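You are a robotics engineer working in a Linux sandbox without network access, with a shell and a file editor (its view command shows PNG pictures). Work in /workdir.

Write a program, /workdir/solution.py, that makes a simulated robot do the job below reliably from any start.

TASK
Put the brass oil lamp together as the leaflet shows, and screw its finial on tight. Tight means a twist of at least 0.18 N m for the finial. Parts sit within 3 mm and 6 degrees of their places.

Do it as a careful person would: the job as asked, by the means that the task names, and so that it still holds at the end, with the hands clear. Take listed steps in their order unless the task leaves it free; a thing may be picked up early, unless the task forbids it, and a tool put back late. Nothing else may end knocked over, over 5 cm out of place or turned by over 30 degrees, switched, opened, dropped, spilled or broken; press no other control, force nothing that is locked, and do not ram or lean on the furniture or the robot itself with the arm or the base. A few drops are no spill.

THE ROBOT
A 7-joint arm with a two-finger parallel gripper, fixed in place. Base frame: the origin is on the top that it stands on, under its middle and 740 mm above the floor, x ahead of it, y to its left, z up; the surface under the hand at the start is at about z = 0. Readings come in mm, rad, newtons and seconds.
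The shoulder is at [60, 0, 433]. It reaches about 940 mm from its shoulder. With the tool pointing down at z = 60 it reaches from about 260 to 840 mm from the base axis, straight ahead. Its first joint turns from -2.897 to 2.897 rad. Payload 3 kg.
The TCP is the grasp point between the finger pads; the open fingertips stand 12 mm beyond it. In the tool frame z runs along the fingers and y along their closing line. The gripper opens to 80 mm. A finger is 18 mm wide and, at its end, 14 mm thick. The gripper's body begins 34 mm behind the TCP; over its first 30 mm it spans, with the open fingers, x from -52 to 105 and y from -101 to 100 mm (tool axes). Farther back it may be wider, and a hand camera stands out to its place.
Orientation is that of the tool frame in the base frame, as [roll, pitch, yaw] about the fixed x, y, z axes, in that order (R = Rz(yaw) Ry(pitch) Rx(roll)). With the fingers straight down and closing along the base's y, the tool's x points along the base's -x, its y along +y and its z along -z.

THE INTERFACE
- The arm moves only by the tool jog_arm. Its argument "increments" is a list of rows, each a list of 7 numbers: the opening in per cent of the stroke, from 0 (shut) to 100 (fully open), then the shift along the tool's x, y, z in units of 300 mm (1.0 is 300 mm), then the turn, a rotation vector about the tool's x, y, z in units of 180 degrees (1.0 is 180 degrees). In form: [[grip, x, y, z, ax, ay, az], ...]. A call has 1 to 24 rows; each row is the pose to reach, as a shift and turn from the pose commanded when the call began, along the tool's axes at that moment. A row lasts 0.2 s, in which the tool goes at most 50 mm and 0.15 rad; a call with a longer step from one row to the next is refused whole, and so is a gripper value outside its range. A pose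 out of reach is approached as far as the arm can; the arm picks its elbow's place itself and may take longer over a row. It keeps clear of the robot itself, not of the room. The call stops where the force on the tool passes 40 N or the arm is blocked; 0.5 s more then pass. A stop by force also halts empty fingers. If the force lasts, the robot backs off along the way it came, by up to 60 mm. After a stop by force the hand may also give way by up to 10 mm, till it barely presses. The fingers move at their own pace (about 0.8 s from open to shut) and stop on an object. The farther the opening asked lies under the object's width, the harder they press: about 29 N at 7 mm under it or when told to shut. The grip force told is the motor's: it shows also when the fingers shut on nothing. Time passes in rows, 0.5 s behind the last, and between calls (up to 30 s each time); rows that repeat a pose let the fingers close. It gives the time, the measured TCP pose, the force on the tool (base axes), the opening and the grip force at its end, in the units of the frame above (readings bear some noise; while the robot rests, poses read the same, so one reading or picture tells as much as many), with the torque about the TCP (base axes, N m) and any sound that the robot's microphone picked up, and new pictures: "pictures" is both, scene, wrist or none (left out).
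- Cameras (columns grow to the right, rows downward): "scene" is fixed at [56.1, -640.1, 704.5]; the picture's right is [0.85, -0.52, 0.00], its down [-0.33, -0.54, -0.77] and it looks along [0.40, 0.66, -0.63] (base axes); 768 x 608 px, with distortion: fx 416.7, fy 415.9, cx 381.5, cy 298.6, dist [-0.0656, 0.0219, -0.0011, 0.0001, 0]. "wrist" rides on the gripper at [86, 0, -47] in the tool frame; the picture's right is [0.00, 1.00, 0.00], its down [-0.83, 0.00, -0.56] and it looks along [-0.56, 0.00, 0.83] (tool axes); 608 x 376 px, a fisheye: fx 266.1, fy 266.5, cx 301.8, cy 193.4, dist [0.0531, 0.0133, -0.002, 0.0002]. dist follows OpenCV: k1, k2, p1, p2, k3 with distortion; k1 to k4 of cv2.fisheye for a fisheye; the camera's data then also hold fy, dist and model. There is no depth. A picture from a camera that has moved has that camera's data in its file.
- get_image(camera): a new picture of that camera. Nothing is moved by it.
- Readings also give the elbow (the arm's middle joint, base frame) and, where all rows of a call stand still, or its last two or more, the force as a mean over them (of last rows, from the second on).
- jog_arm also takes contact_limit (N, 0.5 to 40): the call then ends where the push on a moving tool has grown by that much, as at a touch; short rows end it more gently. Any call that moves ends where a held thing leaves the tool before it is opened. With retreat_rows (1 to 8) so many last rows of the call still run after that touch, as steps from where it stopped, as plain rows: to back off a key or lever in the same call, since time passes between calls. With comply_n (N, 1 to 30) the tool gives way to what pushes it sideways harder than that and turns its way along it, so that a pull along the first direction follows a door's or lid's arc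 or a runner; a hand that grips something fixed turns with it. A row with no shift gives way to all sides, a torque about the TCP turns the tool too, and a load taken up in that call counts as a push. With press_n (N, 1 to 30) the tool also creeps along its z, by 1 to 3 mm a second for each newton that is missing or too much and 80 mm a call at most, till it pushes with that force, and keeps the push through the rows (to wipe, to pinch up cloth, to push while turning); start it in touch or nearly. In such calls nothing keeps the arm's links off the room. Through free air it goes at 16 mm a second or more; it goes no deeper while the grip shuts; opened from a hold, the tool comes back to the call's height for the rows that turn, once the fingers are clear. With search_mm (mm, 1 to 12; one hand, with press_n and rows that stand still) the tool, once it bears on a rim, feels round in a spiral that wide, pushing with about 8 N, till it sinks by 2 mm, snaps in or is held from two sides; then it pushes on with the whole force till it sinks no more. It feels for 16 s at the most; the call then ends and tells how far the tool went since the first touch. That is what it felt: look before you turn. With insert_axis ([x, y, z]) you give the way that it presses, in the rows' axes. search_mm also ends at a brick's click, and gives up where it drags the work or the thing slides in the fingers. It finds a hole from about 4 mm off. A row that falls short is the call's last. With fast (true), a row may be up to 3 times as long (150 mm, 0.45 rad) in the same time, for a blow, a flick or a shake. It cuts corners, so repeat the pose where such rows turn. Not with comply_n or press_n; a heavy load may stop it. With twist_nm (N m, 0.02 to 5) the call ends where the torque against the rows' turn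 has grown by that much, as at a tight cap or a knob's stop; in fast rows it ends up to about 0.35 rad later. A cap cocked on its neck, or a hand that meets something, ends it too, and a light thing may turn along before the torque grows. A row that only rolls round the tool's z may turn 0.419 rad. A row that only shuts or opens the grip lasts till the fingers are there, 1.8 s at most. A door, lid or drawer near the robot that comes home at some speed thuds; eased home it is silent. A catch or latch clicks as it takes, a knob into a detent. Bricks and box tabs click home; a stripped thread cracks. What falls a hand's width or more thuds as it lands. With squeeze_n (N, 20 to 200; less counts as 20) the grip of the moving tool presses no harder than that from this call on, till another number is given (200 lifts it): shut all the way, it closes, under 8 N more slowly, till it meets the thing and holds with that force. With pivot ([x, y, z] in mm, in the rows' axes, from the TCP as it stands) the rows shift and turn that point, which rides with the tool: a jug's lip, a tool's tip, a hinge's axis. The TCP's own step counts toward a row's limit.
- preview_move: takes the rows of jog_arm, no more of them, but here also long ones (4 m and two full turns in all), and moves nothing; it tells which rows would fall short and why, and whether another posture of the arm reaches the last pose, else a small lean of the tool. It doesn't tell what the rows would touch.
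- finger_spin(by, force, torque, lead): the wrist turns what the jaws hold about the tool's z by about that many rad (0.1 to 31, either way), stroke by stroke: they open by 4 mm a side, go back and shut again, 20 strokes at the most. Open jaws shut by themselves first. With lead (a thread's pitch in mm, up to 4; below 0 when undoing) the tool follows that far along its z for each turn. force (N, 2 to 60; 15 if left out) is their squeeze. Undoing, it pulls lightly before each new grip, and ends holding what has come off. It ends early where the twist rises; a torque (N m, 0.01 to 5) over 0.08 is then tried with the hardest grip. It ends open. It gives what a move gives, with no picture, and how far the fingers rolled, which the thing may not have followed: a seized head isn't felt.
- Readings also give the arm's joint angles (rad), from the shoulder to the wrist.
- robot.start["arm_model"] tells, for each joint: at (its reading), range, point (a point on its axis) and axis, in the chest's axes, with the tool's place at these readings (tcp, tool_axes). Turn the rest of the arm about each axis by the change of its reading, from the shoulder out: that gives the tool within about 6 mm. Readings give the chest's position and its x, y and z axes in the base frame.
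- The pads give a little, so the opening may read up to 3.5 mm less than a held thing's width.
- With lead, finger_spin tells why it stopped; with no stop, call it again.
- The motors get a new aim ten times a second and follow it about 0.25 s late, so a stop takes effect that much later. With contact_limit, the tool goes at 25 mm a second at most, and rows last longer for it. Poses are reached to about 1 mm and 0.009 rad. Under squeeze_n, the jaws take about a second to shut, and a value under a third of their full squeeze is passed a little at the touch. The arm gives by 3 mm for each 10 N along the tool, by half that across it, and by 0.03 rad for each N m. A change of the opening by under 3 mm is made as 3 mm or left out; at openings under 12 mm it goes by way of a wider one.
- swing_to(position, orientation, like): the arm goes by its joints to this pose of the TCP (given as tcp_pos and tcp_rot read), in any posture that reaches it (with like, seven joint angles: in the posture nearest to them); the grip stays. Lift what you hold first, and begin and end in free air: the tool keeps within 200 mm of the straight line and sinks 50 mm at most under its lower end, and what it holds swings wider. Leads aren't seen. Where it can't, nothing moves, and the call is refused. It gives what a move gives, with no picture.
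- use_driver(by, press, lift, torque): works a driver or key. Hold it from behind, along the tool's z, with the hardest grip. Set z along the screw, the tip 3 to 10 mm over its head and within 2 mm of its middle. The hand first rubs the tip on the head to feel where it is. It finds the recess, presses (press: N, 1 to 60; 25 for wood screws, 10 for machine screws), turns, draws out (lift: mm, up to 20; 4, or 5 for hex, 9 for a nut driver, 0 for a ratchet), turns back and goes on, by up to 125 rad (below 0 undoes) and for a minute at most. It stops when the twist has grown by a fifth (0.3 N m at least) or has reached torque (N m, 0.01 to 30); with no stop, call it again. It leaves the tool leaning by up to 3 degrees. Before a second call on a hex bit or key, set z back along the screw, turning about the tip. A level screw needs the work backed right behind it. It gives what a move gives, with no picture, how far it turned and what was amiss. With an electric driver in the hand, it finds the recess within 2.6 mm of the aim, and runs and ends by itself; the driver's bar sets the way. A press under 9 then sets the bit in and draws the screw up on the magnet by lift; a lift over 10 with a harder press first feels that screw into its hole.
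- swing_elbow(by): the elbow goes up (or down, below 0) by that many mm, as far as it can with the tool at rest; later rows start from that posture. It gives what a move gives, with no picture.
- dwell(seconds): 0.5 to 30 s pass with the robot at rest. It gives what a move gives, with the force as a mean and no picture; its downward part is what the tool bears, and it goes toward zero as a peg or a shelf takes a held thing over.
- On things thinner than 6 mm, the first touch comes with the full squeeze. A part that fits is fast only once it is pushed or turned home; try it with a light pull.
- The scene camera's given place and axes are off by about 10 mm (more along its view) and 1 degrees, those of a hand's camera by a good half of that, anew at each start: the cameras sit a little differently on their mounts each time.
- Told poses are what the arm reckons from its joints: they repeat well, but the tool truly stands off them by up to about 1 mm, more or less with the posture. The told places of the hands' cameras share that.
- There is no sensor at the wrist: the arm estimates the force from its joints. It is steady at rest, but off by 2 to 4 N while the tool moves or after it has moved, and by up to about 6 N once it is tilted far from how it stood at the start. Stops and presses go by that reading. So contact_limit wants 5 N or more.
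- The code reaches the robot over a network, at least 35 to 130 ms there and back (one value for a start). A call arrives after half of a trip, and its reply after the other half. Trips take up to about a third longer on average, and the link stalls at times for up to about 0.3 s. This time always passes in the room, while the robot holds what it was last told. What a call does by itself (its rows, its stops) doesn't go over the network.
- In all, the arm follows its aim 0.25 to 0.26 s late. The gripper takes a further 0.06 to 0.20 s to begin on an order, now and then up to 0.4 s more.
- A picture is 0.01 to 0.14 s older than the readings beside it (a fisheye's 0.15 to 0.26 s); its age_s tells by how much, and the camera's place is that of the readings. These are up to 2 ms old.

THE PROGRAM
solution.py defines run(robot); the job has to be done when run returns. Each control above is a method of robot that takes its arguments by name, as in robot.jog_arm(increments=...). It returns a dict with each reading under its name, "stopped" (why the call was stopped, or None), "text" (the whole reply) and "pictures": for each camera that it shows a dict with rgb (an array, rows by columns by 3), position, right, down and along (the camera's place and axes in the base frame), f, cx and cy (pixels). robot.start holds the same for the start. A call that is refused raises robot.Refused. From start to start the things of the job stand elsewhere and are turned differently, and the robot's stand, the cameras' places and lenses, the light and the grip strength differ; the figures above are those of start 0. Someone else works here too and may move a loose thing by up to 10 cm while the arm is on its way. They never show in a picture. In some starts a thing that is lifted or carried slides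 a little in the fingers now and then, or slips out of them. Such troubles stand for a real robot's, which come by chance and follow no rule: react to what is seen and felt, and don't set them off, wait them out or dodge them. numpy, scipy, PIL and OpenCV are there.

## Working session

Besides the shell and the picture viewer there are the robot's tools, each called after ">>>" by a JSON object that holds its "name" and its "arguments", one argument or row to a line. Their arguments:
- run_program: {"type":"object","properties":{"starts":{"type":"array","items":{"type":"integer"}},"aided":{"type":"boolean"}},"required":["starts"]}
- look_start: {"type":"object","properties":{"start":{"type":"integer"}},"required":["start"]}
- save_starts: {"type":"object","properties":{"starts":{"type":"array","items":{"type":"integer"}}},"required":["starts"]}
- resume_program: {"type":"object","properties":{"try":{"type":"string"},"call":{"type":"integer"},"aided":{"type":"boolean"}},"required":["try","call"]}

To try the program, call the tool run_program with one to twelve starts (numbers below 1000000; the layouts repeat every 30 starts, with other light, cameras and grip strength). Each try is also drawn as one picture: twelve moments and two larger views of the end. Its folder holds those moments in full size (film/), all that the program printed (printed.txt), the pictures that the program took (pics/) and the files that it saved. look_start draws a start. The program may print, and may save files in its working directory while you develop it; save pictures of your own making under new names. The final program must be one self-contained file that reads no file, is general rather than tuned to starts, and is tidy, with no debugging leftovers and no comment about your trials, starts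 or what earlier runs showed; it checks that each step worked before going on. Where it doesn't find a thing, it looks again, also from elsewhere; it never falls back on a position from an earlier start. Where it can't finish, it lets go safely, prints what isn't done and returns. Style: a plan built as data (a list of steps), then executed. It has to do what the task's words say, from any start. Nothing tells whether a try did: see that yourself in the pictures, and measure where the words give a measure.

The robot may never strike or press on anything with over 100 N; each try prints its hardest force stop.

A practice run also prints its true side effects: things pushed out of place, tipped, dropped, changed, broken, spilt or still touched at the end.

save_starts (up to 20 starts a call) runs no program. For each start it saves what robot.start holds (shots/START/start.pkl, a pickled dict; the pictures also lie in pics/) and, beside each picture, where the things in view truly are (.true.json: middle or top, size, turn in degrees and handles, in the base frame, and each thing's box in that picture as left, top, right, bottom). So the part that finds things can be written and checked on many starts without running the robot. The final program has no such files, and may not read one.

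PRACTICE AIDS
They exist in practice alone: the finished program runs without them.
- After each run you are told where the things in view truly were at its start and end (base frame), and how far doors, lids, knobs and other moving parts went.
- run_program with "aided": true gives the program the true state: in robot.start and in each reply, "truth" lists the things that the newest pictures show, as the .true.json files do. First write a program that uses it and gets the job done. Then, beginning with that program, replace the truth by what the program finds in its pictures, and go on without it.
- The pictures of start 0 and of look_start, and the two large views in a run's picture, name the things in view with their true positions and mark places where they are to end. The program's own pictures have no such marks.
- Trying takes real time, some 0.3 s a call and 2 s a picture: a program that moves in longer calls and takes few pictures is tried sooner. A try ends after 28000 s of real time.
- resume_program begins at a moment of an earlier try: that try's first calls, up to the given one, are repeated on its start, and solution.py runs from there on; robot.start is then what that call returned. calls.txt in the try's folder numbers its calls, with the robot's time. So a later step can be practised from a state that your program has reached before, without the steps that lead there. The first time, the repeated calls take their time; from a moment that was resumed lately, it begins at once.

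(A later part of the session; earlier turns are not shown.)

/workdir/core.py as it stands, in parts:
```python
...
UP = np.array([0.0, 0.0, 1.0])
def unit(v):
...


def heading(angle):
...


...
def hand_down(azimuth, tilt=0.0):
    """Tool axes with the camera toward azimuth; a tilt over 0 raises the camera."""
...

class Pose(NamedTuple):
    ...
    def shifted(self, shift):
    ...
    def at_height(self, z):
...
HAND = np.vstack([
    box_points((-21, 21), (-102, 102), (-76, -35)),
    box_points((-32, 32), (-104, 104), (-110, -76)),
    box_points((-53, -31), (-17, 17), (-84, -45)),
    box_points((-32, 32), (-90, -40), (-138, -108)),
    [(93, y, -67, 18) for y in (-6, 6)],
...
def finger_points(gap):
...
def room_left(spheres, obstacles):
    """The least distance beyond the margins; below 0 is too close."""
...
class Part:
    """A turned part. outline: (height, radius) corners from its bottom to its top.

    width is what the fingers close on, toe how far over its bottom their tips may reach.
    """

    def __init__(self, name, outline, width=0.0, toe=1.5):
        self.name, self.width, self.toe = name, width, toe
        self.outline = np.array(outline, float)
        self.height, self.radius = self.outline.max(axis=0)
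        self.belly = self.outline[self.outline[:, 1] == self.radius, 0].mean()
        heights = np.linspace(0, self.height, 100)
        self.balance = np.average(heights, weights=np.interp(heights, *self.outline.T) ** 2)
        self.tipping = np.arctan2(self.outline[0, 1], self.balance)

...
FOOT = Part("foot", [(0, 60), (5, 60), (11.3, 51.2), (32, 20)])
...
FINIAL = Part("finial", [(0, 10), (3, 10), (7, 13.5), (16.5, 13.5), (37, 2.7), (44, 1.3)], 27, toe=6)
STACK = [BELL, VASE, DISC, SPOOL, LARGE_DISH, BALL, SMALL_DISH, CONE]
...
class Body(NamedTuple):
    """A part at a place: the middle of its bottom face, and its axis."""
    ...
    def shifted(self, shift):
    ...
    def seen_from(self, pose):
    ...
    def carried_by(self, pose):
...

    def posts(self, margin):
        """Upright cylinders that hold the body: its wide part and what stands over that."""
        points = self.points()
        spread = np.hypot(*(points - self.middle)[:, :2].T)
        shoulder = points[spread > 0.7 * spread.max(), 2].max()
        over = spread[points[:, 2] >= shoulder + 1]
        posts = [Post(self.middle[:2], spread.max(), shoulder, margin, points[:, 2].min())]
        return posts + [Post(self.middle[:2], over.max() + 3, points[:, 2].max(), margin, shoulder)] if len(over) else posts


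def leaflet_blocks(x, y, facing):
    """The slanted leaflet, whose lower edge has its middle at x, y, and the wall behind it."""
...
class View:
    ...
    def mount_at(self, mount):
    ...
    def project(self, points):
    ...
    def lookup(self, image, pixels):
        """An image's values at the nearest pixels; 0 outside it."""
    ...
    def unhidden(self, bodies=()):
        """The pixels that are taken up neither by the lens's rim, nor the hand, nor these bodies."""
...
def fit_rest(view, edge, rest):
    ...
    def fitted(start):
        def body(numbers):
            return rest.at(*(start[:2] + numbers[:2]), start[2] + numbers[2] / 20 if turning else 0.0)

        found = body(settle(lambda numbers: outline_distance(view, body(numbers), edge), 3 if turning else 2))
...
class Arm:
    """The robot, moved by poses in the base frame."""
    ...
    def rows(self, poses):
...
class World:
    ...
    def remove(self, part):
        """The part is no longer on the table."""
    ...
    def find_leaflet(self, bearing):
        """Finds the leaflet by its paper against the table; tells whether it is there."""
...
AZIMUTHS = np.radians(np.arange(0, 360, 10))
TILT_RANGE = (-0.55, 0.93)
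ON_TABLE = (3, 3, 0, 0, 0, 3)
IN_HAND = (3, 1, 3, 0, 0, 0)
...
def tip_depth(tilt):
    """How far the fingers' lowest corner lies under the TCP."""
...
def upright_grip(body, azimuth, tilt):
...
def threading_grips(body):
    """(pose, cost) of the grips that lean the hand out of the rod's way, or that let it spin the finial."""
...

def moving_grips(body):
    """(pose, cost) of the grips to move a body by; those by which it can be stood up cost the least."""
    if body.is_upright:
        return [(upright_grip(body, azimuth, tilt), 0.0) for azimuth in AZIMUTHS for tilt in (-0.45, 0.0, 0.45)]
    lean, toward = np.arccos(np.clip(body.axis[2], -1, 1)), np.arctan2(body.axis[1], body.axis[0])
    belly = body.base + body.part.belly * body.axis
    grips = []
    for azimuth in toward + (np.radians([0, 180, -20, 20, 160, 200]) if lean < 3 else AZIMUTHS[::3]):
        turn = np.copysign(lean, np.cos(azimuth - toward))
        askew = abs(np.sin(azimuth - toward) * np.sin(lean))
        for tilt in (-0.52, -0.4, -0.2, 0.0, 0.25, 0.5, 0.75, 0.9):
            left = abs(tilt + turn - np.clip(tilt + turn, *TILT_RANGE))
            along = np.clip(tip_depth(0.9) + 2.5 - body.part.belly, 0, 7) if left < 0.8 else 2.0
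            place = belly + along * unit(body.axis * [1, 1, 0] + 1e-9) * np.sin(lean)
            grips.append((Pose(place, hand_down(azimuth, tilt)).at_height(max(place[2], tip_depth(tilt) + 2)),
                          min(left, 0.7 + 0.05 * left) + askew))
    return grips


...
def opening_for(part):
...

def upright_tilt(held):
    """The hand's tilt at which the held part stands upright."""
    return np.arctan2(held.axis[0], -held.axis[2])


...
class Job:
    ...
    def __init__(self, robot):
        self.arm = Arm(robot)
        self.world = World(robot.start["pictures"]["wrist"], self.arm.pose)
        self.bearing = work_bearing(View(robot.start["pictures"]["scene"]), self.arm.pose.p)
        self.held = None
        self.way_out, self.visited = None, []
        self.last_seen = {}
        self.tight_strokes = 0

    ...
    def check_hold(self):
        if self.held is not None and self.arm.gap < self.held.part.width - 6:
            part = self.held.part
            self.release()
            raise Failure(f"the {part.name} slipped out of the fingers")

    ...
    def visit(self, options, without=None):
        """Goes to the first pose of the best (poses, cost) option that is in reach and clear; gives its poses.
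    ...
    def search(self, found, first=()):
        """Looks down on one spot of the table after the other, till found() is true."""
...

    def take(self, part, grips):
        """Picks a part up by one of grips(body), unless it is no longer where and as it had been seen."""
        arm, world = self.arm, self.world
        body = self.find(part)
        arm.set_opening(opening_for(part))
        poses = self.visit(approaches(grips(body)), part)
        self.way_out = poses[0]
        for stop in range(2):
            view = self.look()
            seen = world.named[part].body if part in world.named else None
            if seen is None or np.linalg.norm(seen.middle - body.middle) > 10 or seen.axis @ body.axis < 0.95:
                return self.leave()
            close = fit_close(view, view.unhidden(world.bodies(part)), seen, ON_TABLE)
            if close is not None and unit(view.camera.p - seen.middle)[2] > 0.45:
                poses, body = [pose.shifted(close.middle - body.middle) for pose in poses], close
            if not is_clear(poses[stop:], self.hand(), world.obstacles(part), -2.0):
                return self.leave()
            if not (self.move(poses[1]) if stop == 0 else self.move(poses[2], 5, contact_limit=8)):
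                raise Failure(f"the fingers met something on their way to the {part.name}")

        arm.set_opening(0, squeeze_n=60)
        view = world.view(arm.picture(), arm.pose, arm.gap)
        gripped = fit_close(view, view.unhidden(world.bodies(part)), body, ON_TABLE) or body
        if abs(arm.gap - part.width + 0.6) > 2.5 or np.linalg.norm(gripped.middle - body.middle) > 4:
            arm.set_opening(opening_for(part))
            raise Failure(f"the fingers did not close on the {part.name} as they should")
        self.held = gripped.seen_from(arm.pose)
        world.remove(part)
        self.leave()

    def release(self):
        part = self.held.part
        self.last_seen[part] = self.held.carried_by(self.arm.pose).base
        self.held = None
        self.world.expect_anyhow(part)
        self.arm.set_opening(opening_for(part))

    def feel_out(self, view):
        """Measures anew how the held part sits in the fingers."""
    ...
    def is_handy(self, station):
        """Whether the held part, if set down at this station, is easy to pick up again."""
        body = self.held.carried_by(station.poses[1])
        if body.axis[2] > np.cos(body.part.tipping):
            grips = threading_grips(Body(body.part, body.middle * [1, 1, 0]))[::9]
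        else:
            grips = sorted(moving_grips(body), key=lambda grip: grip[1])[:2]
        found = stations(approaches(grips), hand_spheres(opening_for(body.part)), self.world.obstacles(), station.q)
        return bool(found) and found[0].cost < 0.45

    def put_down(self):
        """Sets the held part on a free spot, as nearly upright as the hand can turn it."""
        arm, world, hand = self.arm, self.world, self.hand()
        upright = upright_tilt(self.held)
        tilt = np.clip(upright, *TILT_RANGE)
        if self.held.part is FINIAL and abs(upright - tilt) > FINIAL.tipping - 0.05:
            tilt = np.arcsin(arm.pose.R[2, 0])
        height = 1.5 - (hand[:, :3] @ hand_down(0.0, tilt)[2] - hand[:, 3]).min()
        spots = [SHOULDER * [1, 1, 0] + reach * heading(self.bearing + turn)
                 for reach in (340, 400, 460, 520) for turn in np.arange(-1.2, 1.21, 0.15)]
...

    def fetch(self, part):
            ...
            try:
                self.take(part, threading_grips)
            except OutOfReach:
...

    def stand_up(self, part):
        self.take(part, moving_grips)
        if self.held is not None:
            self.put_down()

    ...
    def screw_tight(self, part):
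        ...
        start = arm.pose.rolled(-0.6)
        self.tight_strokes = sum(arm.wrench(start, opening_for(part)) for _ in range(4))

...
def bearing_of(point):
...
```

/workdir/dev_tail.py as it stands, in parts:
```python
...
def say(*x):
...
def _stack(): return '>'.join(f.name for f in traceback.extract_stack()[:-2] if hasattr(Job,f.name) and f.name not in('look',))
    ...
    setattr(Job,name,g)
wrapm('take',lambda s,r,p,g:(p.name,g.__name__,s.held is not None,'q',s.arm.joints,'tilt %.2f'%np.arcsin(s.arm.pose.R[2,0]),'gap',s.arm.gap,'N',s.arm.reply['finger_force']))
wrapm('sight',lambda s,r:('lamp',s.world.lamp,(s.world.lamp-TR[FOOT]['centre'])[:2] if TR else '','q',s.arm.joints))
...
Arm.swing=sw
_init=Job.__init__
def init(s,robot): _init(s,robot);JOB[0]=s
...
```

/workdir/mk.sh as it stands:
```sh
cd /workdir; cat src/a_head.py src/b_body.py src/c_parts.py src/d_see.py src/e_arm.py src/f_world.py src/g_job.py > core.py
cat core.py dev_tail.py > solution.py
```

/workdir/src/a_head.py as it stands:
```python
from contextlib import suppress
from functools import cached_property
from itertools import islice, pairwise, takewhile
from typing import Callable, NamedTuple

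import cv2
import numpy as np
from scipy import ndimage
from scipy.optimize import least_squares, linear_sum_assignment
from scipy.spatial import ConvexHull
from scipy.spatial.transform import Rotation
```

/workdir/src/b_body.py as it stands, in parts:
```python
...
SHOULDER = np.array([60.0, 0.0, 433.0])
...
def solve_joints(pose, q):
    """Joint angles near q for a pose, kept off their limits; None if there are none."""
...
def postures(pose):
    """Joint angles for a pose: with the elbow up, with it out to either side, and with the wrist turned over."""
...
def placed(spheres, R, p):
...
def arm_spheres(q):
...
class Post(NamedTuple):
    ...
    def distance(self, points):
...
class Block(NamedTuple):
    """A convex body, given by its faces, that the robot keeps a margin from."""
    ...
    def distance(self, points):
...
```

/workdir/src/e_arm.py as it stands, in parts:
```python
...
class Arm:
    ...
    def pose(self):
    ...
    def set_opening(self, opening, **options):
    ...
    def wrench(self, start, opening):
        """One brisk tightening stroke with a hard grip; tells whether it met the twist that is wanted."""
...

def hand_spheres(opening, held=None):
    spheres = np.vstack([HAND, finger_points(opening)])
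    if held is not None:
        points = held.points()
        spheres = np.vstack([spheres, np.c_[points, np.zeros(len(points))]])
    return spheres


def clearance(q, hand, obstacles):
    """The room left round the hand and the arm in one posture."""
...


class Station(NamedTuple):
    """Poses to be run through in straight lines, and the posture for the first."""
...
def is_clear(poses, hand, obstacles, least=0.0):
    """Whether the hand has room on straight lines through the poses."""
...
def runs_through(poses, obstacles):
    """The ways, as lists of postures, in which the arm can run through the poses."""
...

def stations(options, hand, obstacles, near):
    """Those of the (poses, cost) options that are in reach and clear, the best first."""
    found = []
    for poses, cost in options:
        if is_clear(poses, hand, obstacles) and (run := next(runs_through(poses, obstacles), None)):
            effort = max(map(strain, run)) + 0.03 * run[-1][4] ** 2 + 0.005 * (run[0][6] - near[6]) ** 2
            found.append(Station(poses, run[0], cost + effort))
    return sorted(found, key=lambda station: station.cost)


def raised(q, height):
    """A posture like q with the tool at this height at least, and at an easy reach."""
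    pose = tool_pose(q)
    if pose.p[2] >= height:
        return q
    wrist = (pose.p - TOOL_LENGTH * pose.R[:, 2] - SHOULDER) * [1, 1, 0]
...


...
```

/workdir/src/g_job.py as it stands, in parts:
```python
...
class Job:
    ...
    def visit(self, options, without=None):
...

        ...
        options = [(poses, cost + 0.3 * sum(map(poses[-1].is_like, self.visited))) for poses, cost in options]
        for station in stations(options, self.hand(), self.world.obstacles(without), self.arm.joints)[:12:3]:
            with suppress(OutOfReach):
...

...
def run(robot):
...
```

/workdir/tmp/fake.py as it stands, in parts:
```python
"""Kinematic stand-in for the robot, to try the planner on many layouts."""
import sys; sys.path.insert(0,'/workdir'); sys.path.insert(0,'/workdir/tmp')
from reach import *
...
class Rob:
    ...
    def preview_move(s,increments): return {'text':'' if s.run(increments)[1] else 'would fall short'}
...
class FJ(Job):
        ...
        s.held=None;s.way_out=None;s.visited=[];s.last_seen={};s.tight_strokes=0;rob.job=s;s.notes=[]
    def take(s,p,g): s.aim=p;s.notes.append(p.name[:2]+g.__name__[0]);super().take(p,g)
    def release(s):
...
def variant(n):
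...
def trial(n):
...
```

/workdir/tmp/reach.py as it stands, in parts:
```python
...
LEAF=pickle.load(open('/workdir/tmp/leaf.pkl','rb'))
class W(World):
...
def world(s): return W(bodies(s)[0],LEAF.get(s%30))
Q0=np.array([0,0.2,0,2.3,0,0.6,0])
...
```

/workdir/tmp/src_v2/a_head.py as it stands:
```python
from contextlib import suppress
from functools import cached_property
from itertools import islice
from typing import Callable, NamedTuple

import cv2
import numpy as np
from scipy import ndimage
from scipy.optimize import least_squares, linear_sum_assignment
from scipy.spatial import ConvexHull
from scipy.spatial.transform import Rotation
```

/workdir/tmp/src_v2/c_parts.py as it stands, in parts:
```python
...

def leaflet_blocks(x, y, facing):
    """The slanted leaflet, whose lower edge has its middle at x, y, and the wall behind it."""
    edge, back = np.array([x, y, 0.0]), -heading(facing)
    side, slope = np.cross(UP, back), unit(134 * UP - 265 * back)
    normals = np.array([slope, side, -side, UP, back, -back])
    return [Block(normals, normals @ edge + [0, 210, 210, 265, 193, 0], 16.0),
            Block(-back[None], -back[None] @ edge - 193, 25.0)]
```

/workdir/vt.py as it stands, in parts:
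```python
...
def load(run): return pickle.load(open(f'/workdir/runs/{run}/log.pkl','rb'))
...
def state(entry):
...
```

```bash
cd /workdir && cat > tmp/sub.py <<'EOF'
def sub(f,a,b):
    f='/workdir/src/'+f;s=open(f).read();assert s.count(a)==1,(f,a,s.count(a));open(f,'w').write(s.replace(a,b))
def cut(f,a,b,new):
    f='/workdir/src/'+f;s=open(f).read();i=s.index(a);j=s.index(b,i) if b else len(s);open(f,'w').write(s[:i]+new+s[j:])
EOF
python3 - <<'EOF'
import sys;sys.path.insert(0,'/workdir/tmp')
from sub import *
cut('g_job.py','def moving_grips(body):','def upright_tilt(','''def lying_grip(place, azimuth, tilt):
    return Pose(place, hand_down(azimuth, tilt)).at_height(max(place[2], tip_depth(tilt) + 2))


def moving_grips(body):
    """(pose, cost) of the grips to move a body by; those by which it can be stood up cost the least."""
    if body.is_upright:
        return [(upright_grip(body, azimuth, tilt), 0.0) for azimuth in AZIMUTHS for tilt in (-0.45, 0.0, 0.45)]
    lean, toward = np.arccos(np.clip(body.axis[2], -1, 1)), np.arctan2(body.axis[1], body.axis[0])
    belly = body.base + body.part.belly * body.axis
    grips = []
    for azimuth in toward + (np.array([0, np.pi]) if lean < 3 else AZIMUTHS[::3]):
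        turn = np.copysign(lean, np.cos(azimuth - toward))
        for tilt in TILTS:
            left = abs(tilt + turn - np.clip(tilt + turn, *TILT_RANGE))
            along = np.clip(tip_depth(0.9) + 2.5 - body.part.belly, 0, 7) if left < 0.8 else 2.0
            place = belly + along * np.sin(lean) * heading(toward)
            grips.append((lying_grip(place, azimuth, tilt), min(left, 0.7 + 0.05 * left)))
    return grips


def endwise_grips(body):
    """(pose, cost) of the grips that take a lying body by its two ends."""
    toward = np.arctan2(body.axis[1], body.axis[0])
    return [(lying_grip(body.middle, toward + side, tilt), 0.0)
            for side in (-np.pi / 2, np.pi / 2) for tilt in TILTS if abs(body.axis[2]) < 0.6]


def approaches(body, grips, obstacles):
    """(poses, cost) of the ways to each grip, with two stops to look from, by which the body can be taken away."""
    points = body.spheres()
    least = min(0.0, room_left(points, obstacles))
    options = []
    for grip, cost in grips:
        for way, extra in ((-grip.R[:, 2], 0.0), (UP, 0.01), (unit(3 * UP - grip.R[:, 2]), 0.05)):
            swept = np.vstack([points + np.r_[length * way, 0] for length in range(10, 121, 10)])
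            if room_left(swept, obstacles) >= least:
                options += [([grip.shifted(length * way), grip.shifted(40 * way), grip], cost + extra + more)
                            for length, more in ((120, 0.0), (50, 0.15))]
    return options


''')
sub('g_job.py','TILT_RANGE = (-0.55, 0.93)\n','TILTS = (-0.52, -0.4, -0.2, 0.0, 0.25, 0.5, 0.75, 0.9)\nTILT_RANGE = (-0.55, 0.93)\n')
sub('c_parts.py','''        self.name, self.width, self.toe = name, width, toe
        self.outline = np.array(outline, float)
        self.height, self.radius = self.outline.max(axis=0)
''','''        self.name, self.width, self.toe = name, width, toe
        self.outline = np.array(outline, float)
        self.height, self.radius = self.outline.max(axis=0)
        self.play = 12 if width < 2 * self.radius else 16
''')
sub('c_parts.py','''    width is what the fingers close on, toe how far over its bottom their tips may reach.
''','''    width is what the fingers close on, play how much wider they open round it,
    and toe how far over its bottom their tips may reach.
''')
sub('c_parts.py','''    def posts(self, margin):''','''    def spheres(self):
        return np.pad(self.points(), ((0, 0), (0, 1)))

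    def posts(self, margin):''')
cut('e_arm.py','def hand_spheres(','def clearance(','''def hand_spheres(opening, held=None):
    return np.vstack([HAND, finger_points(opening)] + ([] if held is None else [held.spheres()]))


''')
sub('g_job.py','''        self.held = None
        self.way_out, self.visited''','''        self.held, self.held_width = None, 0.0
        self.way_out, self.visited''')
sub('g_job.py','self.arm.gap < self.held.part.width - 6:','self.arm.gap < self.held_width - 6:')
sub('g_job.py','def take(self, part, grips):','def take(self, part, grips, width):')
sub('g_job.py','''        arm.set_opening(opening_for(part))
        poses = self.visit(approaches(grips(body)), part)''','''        arm.set_opening(width + part.play)
        poses = self.visit(approaches(body, grips(body), world.obstacles(part)), part)''')
sub('g_job.py','''        if abs(arm.gap - part.width + 0.6) > 2.5 or np.linalg.norm(gripped.middle - body.middle) > 4:
            arm.set_opening(opening_for(part))''','''        if abs(arm.gap - width + 0.6) > 2.5 or np.linalg.norm(gripped.middle - body.middle) > 4:
            arm.set_opening(width + part.play)''')
sub('g_job.py','self.held = gripped.seen_from(arm.pose)','self.held, self.held_width = gripped.seen_from(arm.pose), width')
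sub('g_job.py','''        self.arm.set_opening(opening_for(part))

    def feel_out''','''        self.arm.set_opening(self.held_width + part.play)

    def feel_out''')
cut('g_job.py','''        body = self.held.carried_by(station.poses[1])''','''    def put_down(''','''        part, body = self.held.part, self.held.carried_by(station.poses[1])
        if body.axis[2] > np.cos(part.tipping):
            body = Body(part, body.middle * [1, 1, 0])
            grips = threading_grips(body)[::9]
        else:
            grips = sorted(moving_grips(body), key=lambda grip: grip[1])[:2]
        obstacles = self.world.obstacles()
        found = stations(approaches(body, grips, obstacles), hand_spheres(part.width + part.play), obstacles, station.q)
        return bool(found) and found[0].cost < 0.45

''')
sub('g_job.py','''        upright = upright_tilt(self.held)
        tilt = np.clip(upright, *TILT_RANGE)
        if self.held.part is FINIAL and abs(upright - tilt) > FINIAL.tipping - 0.05:
''','''        tilt = np.clip(upright_tilt(self.held), *TILT_RANGE)
        if self.held.part is FINIAL and hand_down(0.0, tilt)[2] @ self.held.axis < np.cos(FINIAL.tipping - 0.05):
''')
sub('g_job.py','self.take(part, threading_grips)','self.take(part, threading_grips, part.width)')
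sub('g_job.py','''        self.take(part, moving_grips)
''','''        try:
            self.take(part, moving_grips, part.width)
        except OutOfReach:
            self.take(part, endwise_grips, part.height)
''')
sub('g_job.py','''        arm.set_opening(opening_for(part))
        self.way_out, grip''','''        arm.set_opening(part.width + part.play)
        self.way_out, grip''')
sub('g_job.py','arm.wrench(start, opening_for(part))','arm.wrench(start, part.width + part.play)')
EOF
sed -i 's/def take(s,p,g): s.aim=p;s.notes.append(p.name\[:2\]+g.__name__\[0\]);super().take(p,g)/def take(s,p,g,w): s.aim=p;s.notes.append(p.name[:2]+g.__name__[0]);super().take(p,g,w)/; s/if k\[2\]==.m.\]/if k[2]!="t"]/' tmp/fake.py; sed -i 's/lambda s,r,p,g:(p.name/lambda s,r,p,g,w:(p.name/' dev_tail.py
sh mk.sh; grep -n opening_for core.py; export OMP_NUM_THREADS=1; time python3 tmp/fake.py 1 2 6 19 22 26 28 9 2>&1 | cut -c1-220
```

```text
1 FAIL start the finial on its thread fim fie fim fie fim fie fim fie fim fie fim fie swings 32 len 53 29s ['start the finial on its thread: no pose for it is in reach and clear']
2 ok fim fie fim swings 57 len 77 33s 
6 ok fim fie fim swings 54 len 60 33s 
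19 ok fim swings 52 len 49 57s 
22 FAIL start the finial on its thread fim fie fim fie fim fie fim fie fim fie fim fie swings 44 len 37 49s ['start the finial on its thread: no pose for it is in reach and clear']
26 ok fim fim swings 53 len 72 41s 
28 ok fim swings 45 len 52 31s 
9 ok fim fim swings 50 len 52 43s 
real	2m53.725s
user	5m14.053s
sys	0m0.101s
```

```bash
cd /workdir && python3 - <<'EOF'
import cv2,numpy as np,glob
ims=[cv2.imread(glob.glob(f'shots/{s}/pics/*scene.png')[0]) for s in (22,52,82,6)]
ims=[cv2.resize(i,(640,506)) for i in ims]
cv2.imwrite('tmp/m.png',np.vstack([np.hstack(ims[:2]),np.hstack(ims[2:])]))
EOF
```

```text
(no output)
```

View /workdir/tmp/m.png

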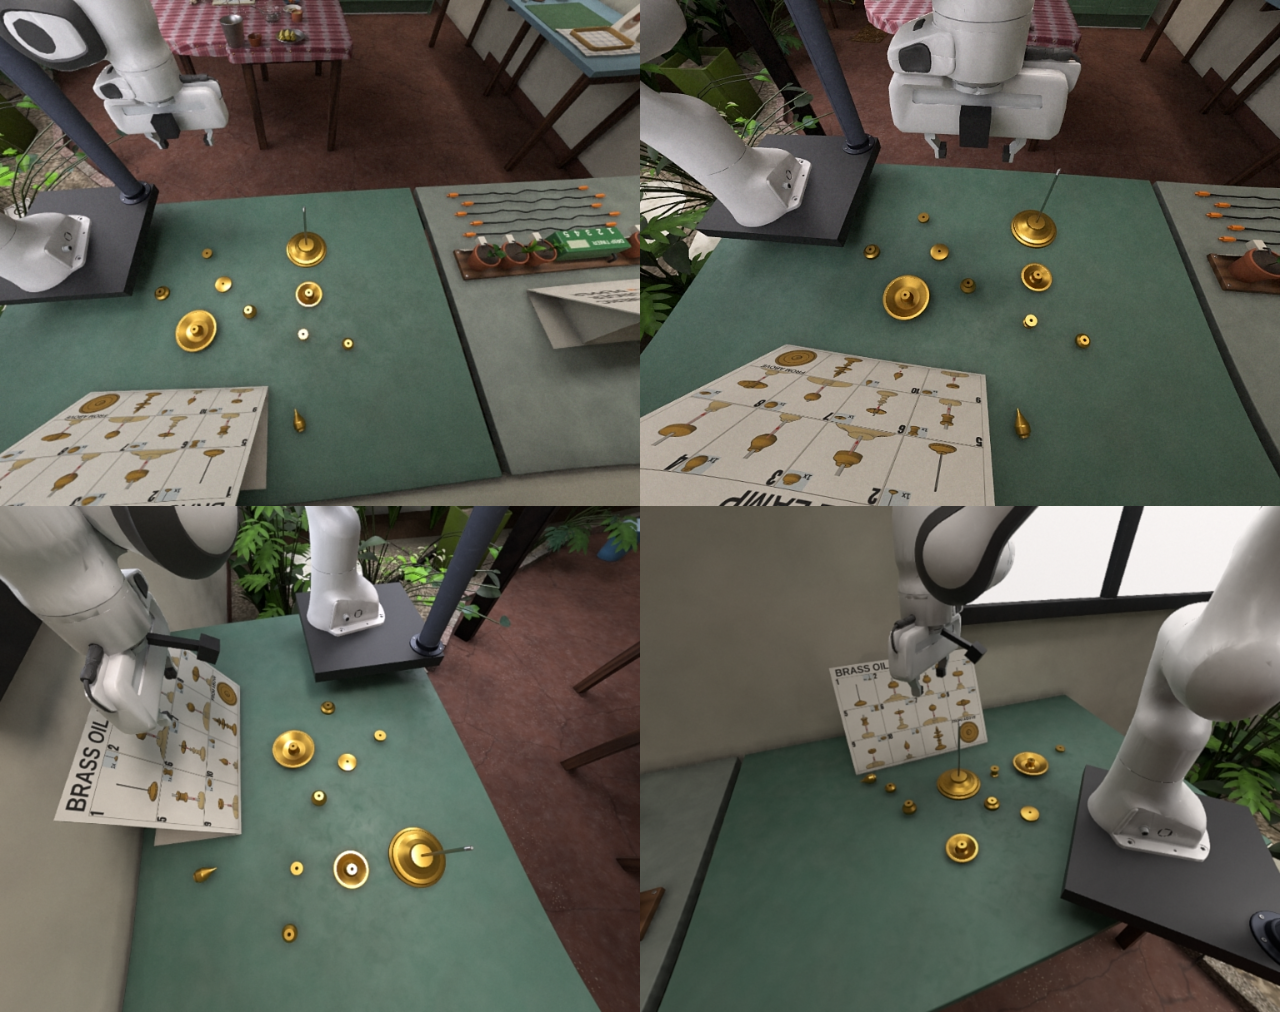

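```bash
cd /workdir && cat > tmp/wall.py <<'EOF'
import sys; sys.path.insert(0,'/workdir'); sys.path.insert(0,'/workdir/tmp')
from reach import *
import re
np.set_printoptions(precision=0,suppress=True,linewidth=200)
done=set()
for f in sorted(glob.glob('/workdir/runs/02[0-5]*/log.pkl'))[::-1]:
    s=int(re.search(r'_start(\d+)',f).group(1))%30
    if s in done: continue
    log=pickle.load(open(f,'rb'))
    if len(log[0])!=3 or not log[0][0].startswith('survey'): continue
    done.add(s);E=[e for e in log if e[0].startswith('survey')];m=Pose(*log[min(len(log)-1,len(E))][2]['mount']);m2=Pose(*log[-1][2]['mount'])
    V=[state(e)[0] for e in E]
    for v in V: v.mount_at(m)
    w=W({FOOT:Body(FOOT,np.zeros(3))},None);w.views=V;c,yaw=LEAF[s];facing=np.radians(yaw)-np.pi/2;e=np.array([*c,0])+96.5*heading(facing);back=-heading(facing);side=np.cross(UP,back)
    w.find_leaflet(bearing_of(e));B=w.walls[0];T=leaflet_blocks(e[0],e[1],facing)[0]
    corners=np.array([e+a*side+d*back+z*UP for a in(-210,210) for d,z in((0,0),(134,265))])
    err=(corners@B.normals[:3].T-B.offsets[:3]).max(axis=1)
    out=[]
    for v in V: v.mount_at(m2)
    for a in (-400,-260,260,400):
        D=np.arange(100,330,2.);P=e+a*side+D[:,None]*back
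        g=np.any([v.lookup(v.green&v.unhidden(),v.project(P)) for v in V],axis=0)
        out.append(int(D[g].max()) if g.any() else None)
    print(s,yaw,'corner out',err,'green to',out)
EOF
OMP_NUM_THREADS=1 python3 tmp/wall.py
```

```text
5 -2.0 corner out [1. 0. 1. 1.] green to [246, 204, 178, 218]
4 -179.0 corner out [-3. -2.  3.  2.] green to [232, 234, 236, 244]
3 136.0 corner out [ 2.  3. -2. -3.] green to [228, 216, 238, 244]
2 -94.0 corner out [ 1.  3. -1. -3.] green to [288, 274, 106, 226]
1 -5.0 corner out [-1. -1.  8.  9.] green to [272, 166, 208, 196]
0 -135.0 corner out [ 6.  9. -3. -3.] green to [240, 240, 134, 242]
14 -139.0 corner out [6. 6. 6. 6.] green to [252, 242, None, 194]
12 -138.0 corner out [ 1.  2.  1. -2.] green to [274, 264, 112, 230]Traceback (most recent call last):
  File "/workdir/tmp/wall.py", line 10, in <module>
    if len(log[0])!=3 or not log[0][0].startswith('survey'): continue
                             ^^^^^^^^^^^^^^^^^^^^
AttributeError: 'numpy.ndarray' object has no attribute 'startswith'
```

```bash
cd /workdir && python3 - <<'EOF'
import sys;sys.path.insert(0,'/workdir/tmp')
from sub import *
cut('c_parts.py','def leaflet_blocks(',None,'''def leaflet_blocks(x, y, facing):
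    """The slanted leaflet, whose lower edge has its middle at x, y, and the wall that runs about level with it."""
    edge, back = np.array([x, y, 0.0]), -heading(facing)
    side, slope = np.cross(UP, back), unit(134 * UP - 265 * back)
    normals = np.array([slope, side, -side, UP, back, -back])
    walls = [heading(facing + turn)[None] for turn in (-0.12, 0.12)]
    return [Block(normals, normals @ edge + [0, 210, 210, 265, 193, 0], 14.0),
            *(Block(normal, normal @ (edge + 232 * back), 12.0) for normal in walls)]
''')
sub('g_job.py','''    for azimuth in toward + (np.array([0, np.pi]) if lean < 3 else AZIMUTHS[::3]):
        turn = np.copysign(lean, np.cos(azimuth - toward))
''','''    for azimuth in toward + AZIMUTHS[::1 if lean < 3 else 3]:
        turn = np.copysign(lean, np.cos(azimuth - toward))
        askew = abs(np.sin(azimuth - toward) * np.sin(lean))
''')
sub('g_job.py','''        for tilt in TILTS:
            left''','''        for tilt in TILTS if askew < 0.55 else ():
            left''')
sub('g_job.py','min(left, 0.7 + 0.05 * left)))','min(left, 0.7 + 0.05 * left) + 1.5 * askew))')
EOF
sh mk.sh; export OMP_NUM_THREADS=1; time python3 tmp/fake.py 1 22 2 6 19 28 2>&1 | cut -c1-220
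```

```text
1 ok fim fim swings 48 len 71 44s 
22 FAIL start the finial on its thread fim fie fim fie fim fie fim fie fim fie fim fie swings 44 len 37 56s ['start the finial on its thread: no pose for it is in reach and clear']
2 ok fim swings 53 len 74 31s 
6 ok fim fie fim swings 53 len 60 36s 
19 ok fim swings 50 len 47 46s 
28 ok fim swings 44 len 52 28s 
real	2m0.841s
user	3m58.924s
sys	0m0.077s
```

```bash
cd /workdir && cat > tmp/why2.py <<'EOF'
import sys; sys.path.insert(0,'/workdir'); sys.path.insert(0,'/workdir/tmp')
from fake import *
n=int(sys.argv[1]);p=PARTS[sys.argv[2]];B,leaf=variant(n);w=W(B,leaf)
for q in STACK+[FINIAL]:
    if q is p: break
    w.remove(q);w.stacked.append(q)
b=w.named[p].body;obs=w.obstacles(p);print(b.middle,b.axis,'r',np.linalg.norm((b.middle-SHOULDER)[:2]),'lamp',w.lamp,leaf)
for G,width in ((threading_grips,p.width),(moving_grips,p.width),(endwise_grips,p.height)):
    if G is threading_grips and not b.is_upright: continue
    hand=hand_spheres(width+p.play);R=[]
    for g,c in G(b):
        r=np.array([room_left(placed(hand,g.R,g.p),[o]) for o in obs[1:]])
        R.append((r.min(),r.argmin(),np.degrees(np.arctan2(g.R[1,0],g.R[0,0])),np.arcsin(g.R[2,0]),g,c))
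    R.sort(key=lambda r:-r[0])
    for r in R[:5]:
        A=approaches(b,[r[4:]],obs)
        print(G.__name__,'room %.0f(%d) az %.0f tilt %.2f'%r[:4],'ways',len(A),'clear',sum(is_clear(a[0],hand,obs) for a in A),'ik',len(list(postures(r[4]))),'st',len(stations(A,hand,obs,Q0)))
EOF
OMP_NUM_THREADS=1 python3 tmp/why2.py 22 finial
```

```text
[446.  615.   13.5] [-0.97 -0.26  0.  ] r 726.0998553918049 lamp [ 13. 663.   0.] ([461.0, 335.0], -92.0)
moving_grips room -17(8) az 45 tilt -0.40 ways 6 clear 0 ik 0 st 0
moving_grips room -22(6) az -135 tilt 0.25 ways 6 clear 0 ik 0 st 0
moving_grips room -25(6) az 45 tilt -0.20 ways 6 clear 0 ik 2 st 0
moving_grips room -26(8) az -135 tilt 0.50 ways 6 clear 0 ik 0 st 0
moving_grips room -26(6) az -15 tilt 0.90 ways 6 clear 0 ik 3 st 0
endwise_grips room 16(8) az -75 tilt 0.90 ways 6 clear 6 ik 0 st 0
endwise_grips room 14(6) az -75 tilt 0.75 ways 6 clear 6 ik 0 st 0
endwise_grips room 13(8) az 105 tilt -0.52 ways 6 clear 6 ik 0 st 0
endwise_grips room 11(8) az 105 tilt -0.40 ways 6 clear 6 ik 0 st 0
endwise_grips room 8(8) az 105 tilt -0.20 ways 6 clear 6 ik 2 st 0
```

```bash
cd /workdir && cat > tmp/why3.py <<'EOF'
import sys; sys.path.insert(0,'/workdir'); sys.path.insert(0,'/workdir/tmp')
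from fake import *
n=22;p=FINIAL;B,leaf=variant(n);w=W(B,leaf)
for q in STACK: w.remove(q);w.stacked.append(q)
b=w.named[p].body;obs=w.obstacles(p);rng=np.random.default_rng(0)
hand=hand_spheres(60)
for az in (85,95,105,115,125):
  for tilt in (-.3,-.2,-.1,0,.1,.25):
    g=lying_grip(b.middle,np.radians(az),tilt);r=room_left(placed(hand,g.R,g.p),obs[1:])
    if r<-10: continue
    out=[]
    for q in postures(g):
        rr=np.array([(o.distance(arm_spheres(q)[:,:3])-arm_spheres(q)[:,3])-o.margin for o in obs]);out.append('%.0f(%d,%d)'%(rr.min(),*np.unravel_index(rr.argmin(),rr.shape)))
    S=[solve_joints(g,[1,1.1,0,1.2,0,.8,0]+rng.normal(0,[.3,.2,.8,.2,.8,.3,1])) for _ in range(40)];S=[s for s in S if s is not None]
    best=max(S,key=lambda q:room_left(arm_spheres(q),obs)) if S else None
    print(az,tilt,'hand %.0f'%r,out,'' if best is None else ('best %.0f'%room_left(arm_spheres(best),obs),best))
EOF
OMP_NUM_THREADS=1 python3 tmp/why3.py
```

```text
85 -0.3 hand 0 [] 
85 -0.2 hand 2 ['-2(7,4)', '-12(7,4)'] ('best -5', array([ 0.85,  1.42,  0.35,  0.85, -0.5 ,  1.12, -3.41]))
85 -0.1 hand 4 ['-16(7,11)', '-18(7,11)'] ('best -16', array([ 0.87,  1.31,  0.24,  1.05, -0.36,  0.91, -3.45]))
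85 0 hand 1 ['-17(7,11)', '-25(7,11)'] ('best -17', array([ 0.83,  1.26,  0.25,  1.19, -0.36,  0.74, -3.45]))
95 -0.3 hand 10 [] 
95 -0.2 hand 10 ['-9(7,4)', '-9(7,4)'] ('best -9', array([ 0.69,  1.51,  0.73,  0.86, -0.96,  1.21, -3.45]))
95 -0.1 hand 5 ['-18(7,11)', '-19(7,11)'] ('best -18', array([ 0.66,  1.41,  0.61,  1.03, -0.83,  1.01, -3.45]))
95 0 hand 1 ['-23(7,11)', '-25(7,11)'] ('best -23', array([ 0.62,  1.36,  0.58,  1.15, -0.8 ,  0.85, -3.45]))
105 -0.3 hand 10 [] 
105 -0.2 hand 8 ['-8(7,4)', '-8(7,4)'] ('best -8', array([ 0.61,  1.56,  0.89,  0.9 , -1.18,  1.25, -3.56]))
105 -0.1 hand 4 ['5(7,11)', '5(7,11)', '-20(7,11)'] ('best 6', array([ 1.56,  1.57, -0.97,  1.03,  1.12,  1.1 ,  1.98]))
105 0 hand -0 ['1(7,11)', '1(7,11)', '-28(7,4)'] ('best 1', array([ 1.57,  1.53, -0.92,  1.12,  1.21,  1.02,  1.88]))
115 -0.3 hand 13 [] ('best 24', array([ 1.49,  1.6 , -0.93,  0.84,  0.83,  1.2 ,  2.01]))
115 -0.2 hand 9 ['13(7,11)', '13(7,11)'] ('best 13', array([ 1.51,  1.54, -0.88,  0.97,  0.89,  1.09,  1.92]))
115 -0.1 hand 5 ['6(7,11)', '7(7,11)'] ('best 8', array([ 1.55,  1.53, -0.9 ,  1.06,  1.04,  1.04,  1.81]))
115 0 hand -1 ['-3(7,11)', '0(7,11)'] ('best 1', array([ 1.57,  1.52, -0.92,  1.12,  1.2 ,  1.02,  1.7 ]))
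125 -0.3 hand 3 ['24(7,11)', '24(7,11)'] ('best 24', array([ 1.5 ,  1.53, -0.81,  0.95,  0.69,  1.07,  1.86]))
125 -0.2 hand -1 ['14(7,11)', '18(7,11)'] ('best 18', array([ 1.54,  1.53, -0.87,  1.02,  0.89,  1.04,  1.74]))
125 -0.1 hand -4 ['4(7,11)', '9(7,11)'] ('best 10', array([ 1.56,  1.52, -0.9 ,  1.08,  1.05,  1.02,  1.64]))
125 0 hand -8 ['-8(7,11)', '0(7,11)'] ('best 1', array([ 1.57,  1.53, -0.92,  1.12,  1.21,  1.02,  1.53]))
```

```bash
cd /workdir && python3 - <<'EOF'
import sys;sys.path.insert(0,'/workdir/tmp')
from sub import *
sub('g_job.py','TILTS = (-0.52, -0.4, -0.2, 0.0, 0.25, 0.5, 0.75, 0.9)','TILTS = (-0.52, -0.4, -0.25, -0.12, 0.0, 0.2, 0.4, 0.6, 0.75, 0.9)')
sub('g_job.py','''    return [(lying_grip(body.middle, toward + side, tilt), 0.0)
            for side in (-np.pi / 2, np.pi / 2) for tilt in TILTS if abs(body.axis[2]) < 0.6]''','''    return [(lying_grip(body.middle, toward + turn, tilt), abs(np.cos(turn)))
            for turn in np.radians([-100, -90, -80, 80, 90, 100]) for tilt in TILTS if abs(body.axis[2]) < 0.6]''')
EOF
sh mk.sh; cat > tmp/prof.py <<'EOF'
import sys; sys.path.insert(0,'/workdir'); sys.path.insert(0,'/workdir/tmp')
from fake import *
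import cProfile,pstats
cProfile.run('print(trial(22))','/tmp/p');pstats.Stats('/tmp/p').sort_stats('cumtime').print_stats(22)
EOF
OMP_NUM_THREADS=1 python3 tmp/prof.py | cut -c1-150 | grep -v "^$"
```

```text
22 ok fim fie fim swings 56 len 50 75s 
Fri Dec 25 14:42:42 2026    /tmp/p
         51457759 function calls (51450373 primitive calls) in 74.695 seconds
   Ordered by: cumulative time
   List reduced from 432 to 22 due to restriction <22>
   ncalls  tottime  percall  cumtime  percall filename:lineno(function)
        1    0.000    0.000   74.721   74.721 {built-in method builtins.exec}
        1    0.000    0.000   74.721   74.721 <string>:1(<module>)
        1    0.000    0.000   74.721   74.721 /workdir/tmp/fake.py:72(trial)
       10    0.000    0.000   74.713    7.471 /workdir/core.py:1568(carry_out)
       50    0.042    0.001   66.989    1.340 /workdir/core.py:801(stations)
       34    0.007    0.000   65.637    1.930 /workdir/core.py:1216(visit)
        9    0.000    0.000   64.024    7.114 /workdir/core.py:1380(fetch)
       12    0.000    0.000   59.198    4.933 /workdir/tmp/fake.py:52(take)
       12    0.003    0.000   59.198    4.933 /workdir/core.py:1300(take)
        8    0.000    0.000   52.699    6.587 /workdir/core.py:1459(thread)
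     4050    0.003    0.000   44.781    0.011 {built-in method builtins.next}
     7198    0.043    0.000   44.632    0.006 /workdir/core.py:791(runs_through)
    19594    5.421    0.000   39.667    0.002 /workdir/core.py:107(solve_joints)
     8905    0.087    0.000   31.048    0.003 /workdir/core.py:127(postures)
    38974    0.037    0.000   28.292    0.001 /workdir/core.py:212(room_left)
   171371    0.266    0.000   28.286    0.000 {built-in method builtins.min}
  1094379    2.167    0.000   28.020    0.000 /workdir/core.py:214(<genexpr>)
    11409    0.016    0.000   27.765    0.002 {built-in method builtins.all}
     6530    0.042    0.000   22.310    0.003 /workdir/core.py:785(is_clear)
    29547    0.037    0.000   20.658    0.001 /workdir/core.py:788(<genexpr>)
   861391   20.242    0.000   20.357    0.000 /workdir/core.py:196(distance)
        1    0.000    0.000   18.593   18.593 /workdir/core.py:1470(start_thread)
```

```bash
cd /workdir && python3 - <<'EOF'
import sys;sys.path.insert(0,'/workdir/tmp')
from sub import *
cut('e_arm.py','def stations(','def raised(','''def stations(options, hand, obstacles, near):
    """The best few of the (poses, cost) options that are in reach and clear, each with another last pose."""
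    found = []
    for poses, cost in sorted(options, key=lambda option: option[1]):
        if len(found) >= 10 and found[9].cost <= cost:
            break
        if any(station.poses[-1] is poses[-1] for station in found) or not is_clear(poses, hand, obstacles):
            continue
        for run in islice(runs_through(poses, obstacles), 1):
            effort = max(map(strain, run)) + 0.03 * run[-1][4] ** 2 + 0.005 * (run[0][6] - near[6]) ** 2
            insort(found, Station(poses, run[0], cost + effort), key=lambda station: station.cost)
    return found


''')
sub('a_head.py','from contextlib','from bisect import insort\nfrom contextlib')
sub('g_job.py','self.arm.joints)[:12:3]:','self.arm.joints)[:10:3]:')
EOF
sh mk.sh; export OMP_NUM_THREADS=1; time timeout 560 python3 tmp/fake.py $(seq 0 29) 2>&1 | cut -c1-200
```

```text
0 ok fim swings 41 len 54 24s 
1 ok fim fim swings 49 len 71 32s 
2 ok fim swings 53 len 74 23s 
3 ok fim swings 55 len 69 21s 
4 ok fim swings 50 len 54 15s 
5 ok fim swings 41 len 54 23s 
6 ok fim fie fim swings 51 len 59 18s 
7 ok fim swings 47 len 65 16s 
8 ok fim swings 56 len 52 17s 
9 ok fim fim swings 48 len 52 27s 
10 ok fim swings 65 len 43 21s 
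11 ok fim fim swings 52 len 59 17s 
12 ok fim swings 53 len 56 18s 
13 ok fim fim swings 48 len 57 19s 
14 ok fim swings 68 len 47 16s 
15 ok fim swings 46 len 49 16s 
16 ok fim swings 44 len 50 20s 
17 ok fim fim swings 53 len 64 21s 
18 ok dim fim swings 48 len 49 22s 
19 ok fim swings 50 len 48 26s 
20 ok fim swings 53 len 49 18s 
21 ok fim swings 44 len 51 19s 
22 ok fim fie fim swings 56 len 51 32s 
23 ok fim fim swings 57 len 72 25s 
24 ok fim swings 55 len 52 26s 
25 ok fim swings 45 len 52 17s 
26 ok fim fim swings 52 len 72 25s 
27 ok fim swings 48 len 60 24s 
28 ok fim swings 44 len 52 17s 
29 ok fim swings 51 len 54 27s 
real	5m26.257s
user	10m36.235s
sys	0m0.161s
```

```bash
cd /workdir && python3 - <<'EOF'
s=open('dev_tail.py').read()
s=s.replace("""    return r
Arm.call=call""","""    if control in('jog_arm','swing_to','finger_spin') and JOB[0] and JOB[0].world.walls:
        c=room_left(arm_spheres(s.joints),JOB[0].world.obstacles())
        if c<-3: say('  ! arm room %.0f'%c,_stack(),s.joints)
    return r
Arm.call=call""")
s=s.replace("""_init=Job""","""_det=detour
def detour(*a):
    r=_det(*a);say('  ! detour',len(r));return r
_re=Arm.reaches
def rea(s,p):
    r=_re(s,p)
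    if not r:
        try: t=s.robot.preview_move(increments=s.rows(p))['text']
        except Exception as e: t=str(e)
        say('  ! preview',_stack(),s.joints,t[:300].replace(chr(10),' '))
    return r
Arm.reaches=rea
_init=Job""")
open('dev_tail.py','w').write(s)
EOF
sh mk.sh; sed -i 's/Pool(2)/Pool(int(__import__("os").environ.get("NP",2)))/' tmp/fake.py; cp core.py tmp/core_fake_snapshot.py; (OMP_NUM_THREADS=1 NP=1 nice -n 19 nohup python3 tmp/fake.py $(seq 100 219) > tmp/var1.txt 2>&1 &)
```

```text
(no output)
```

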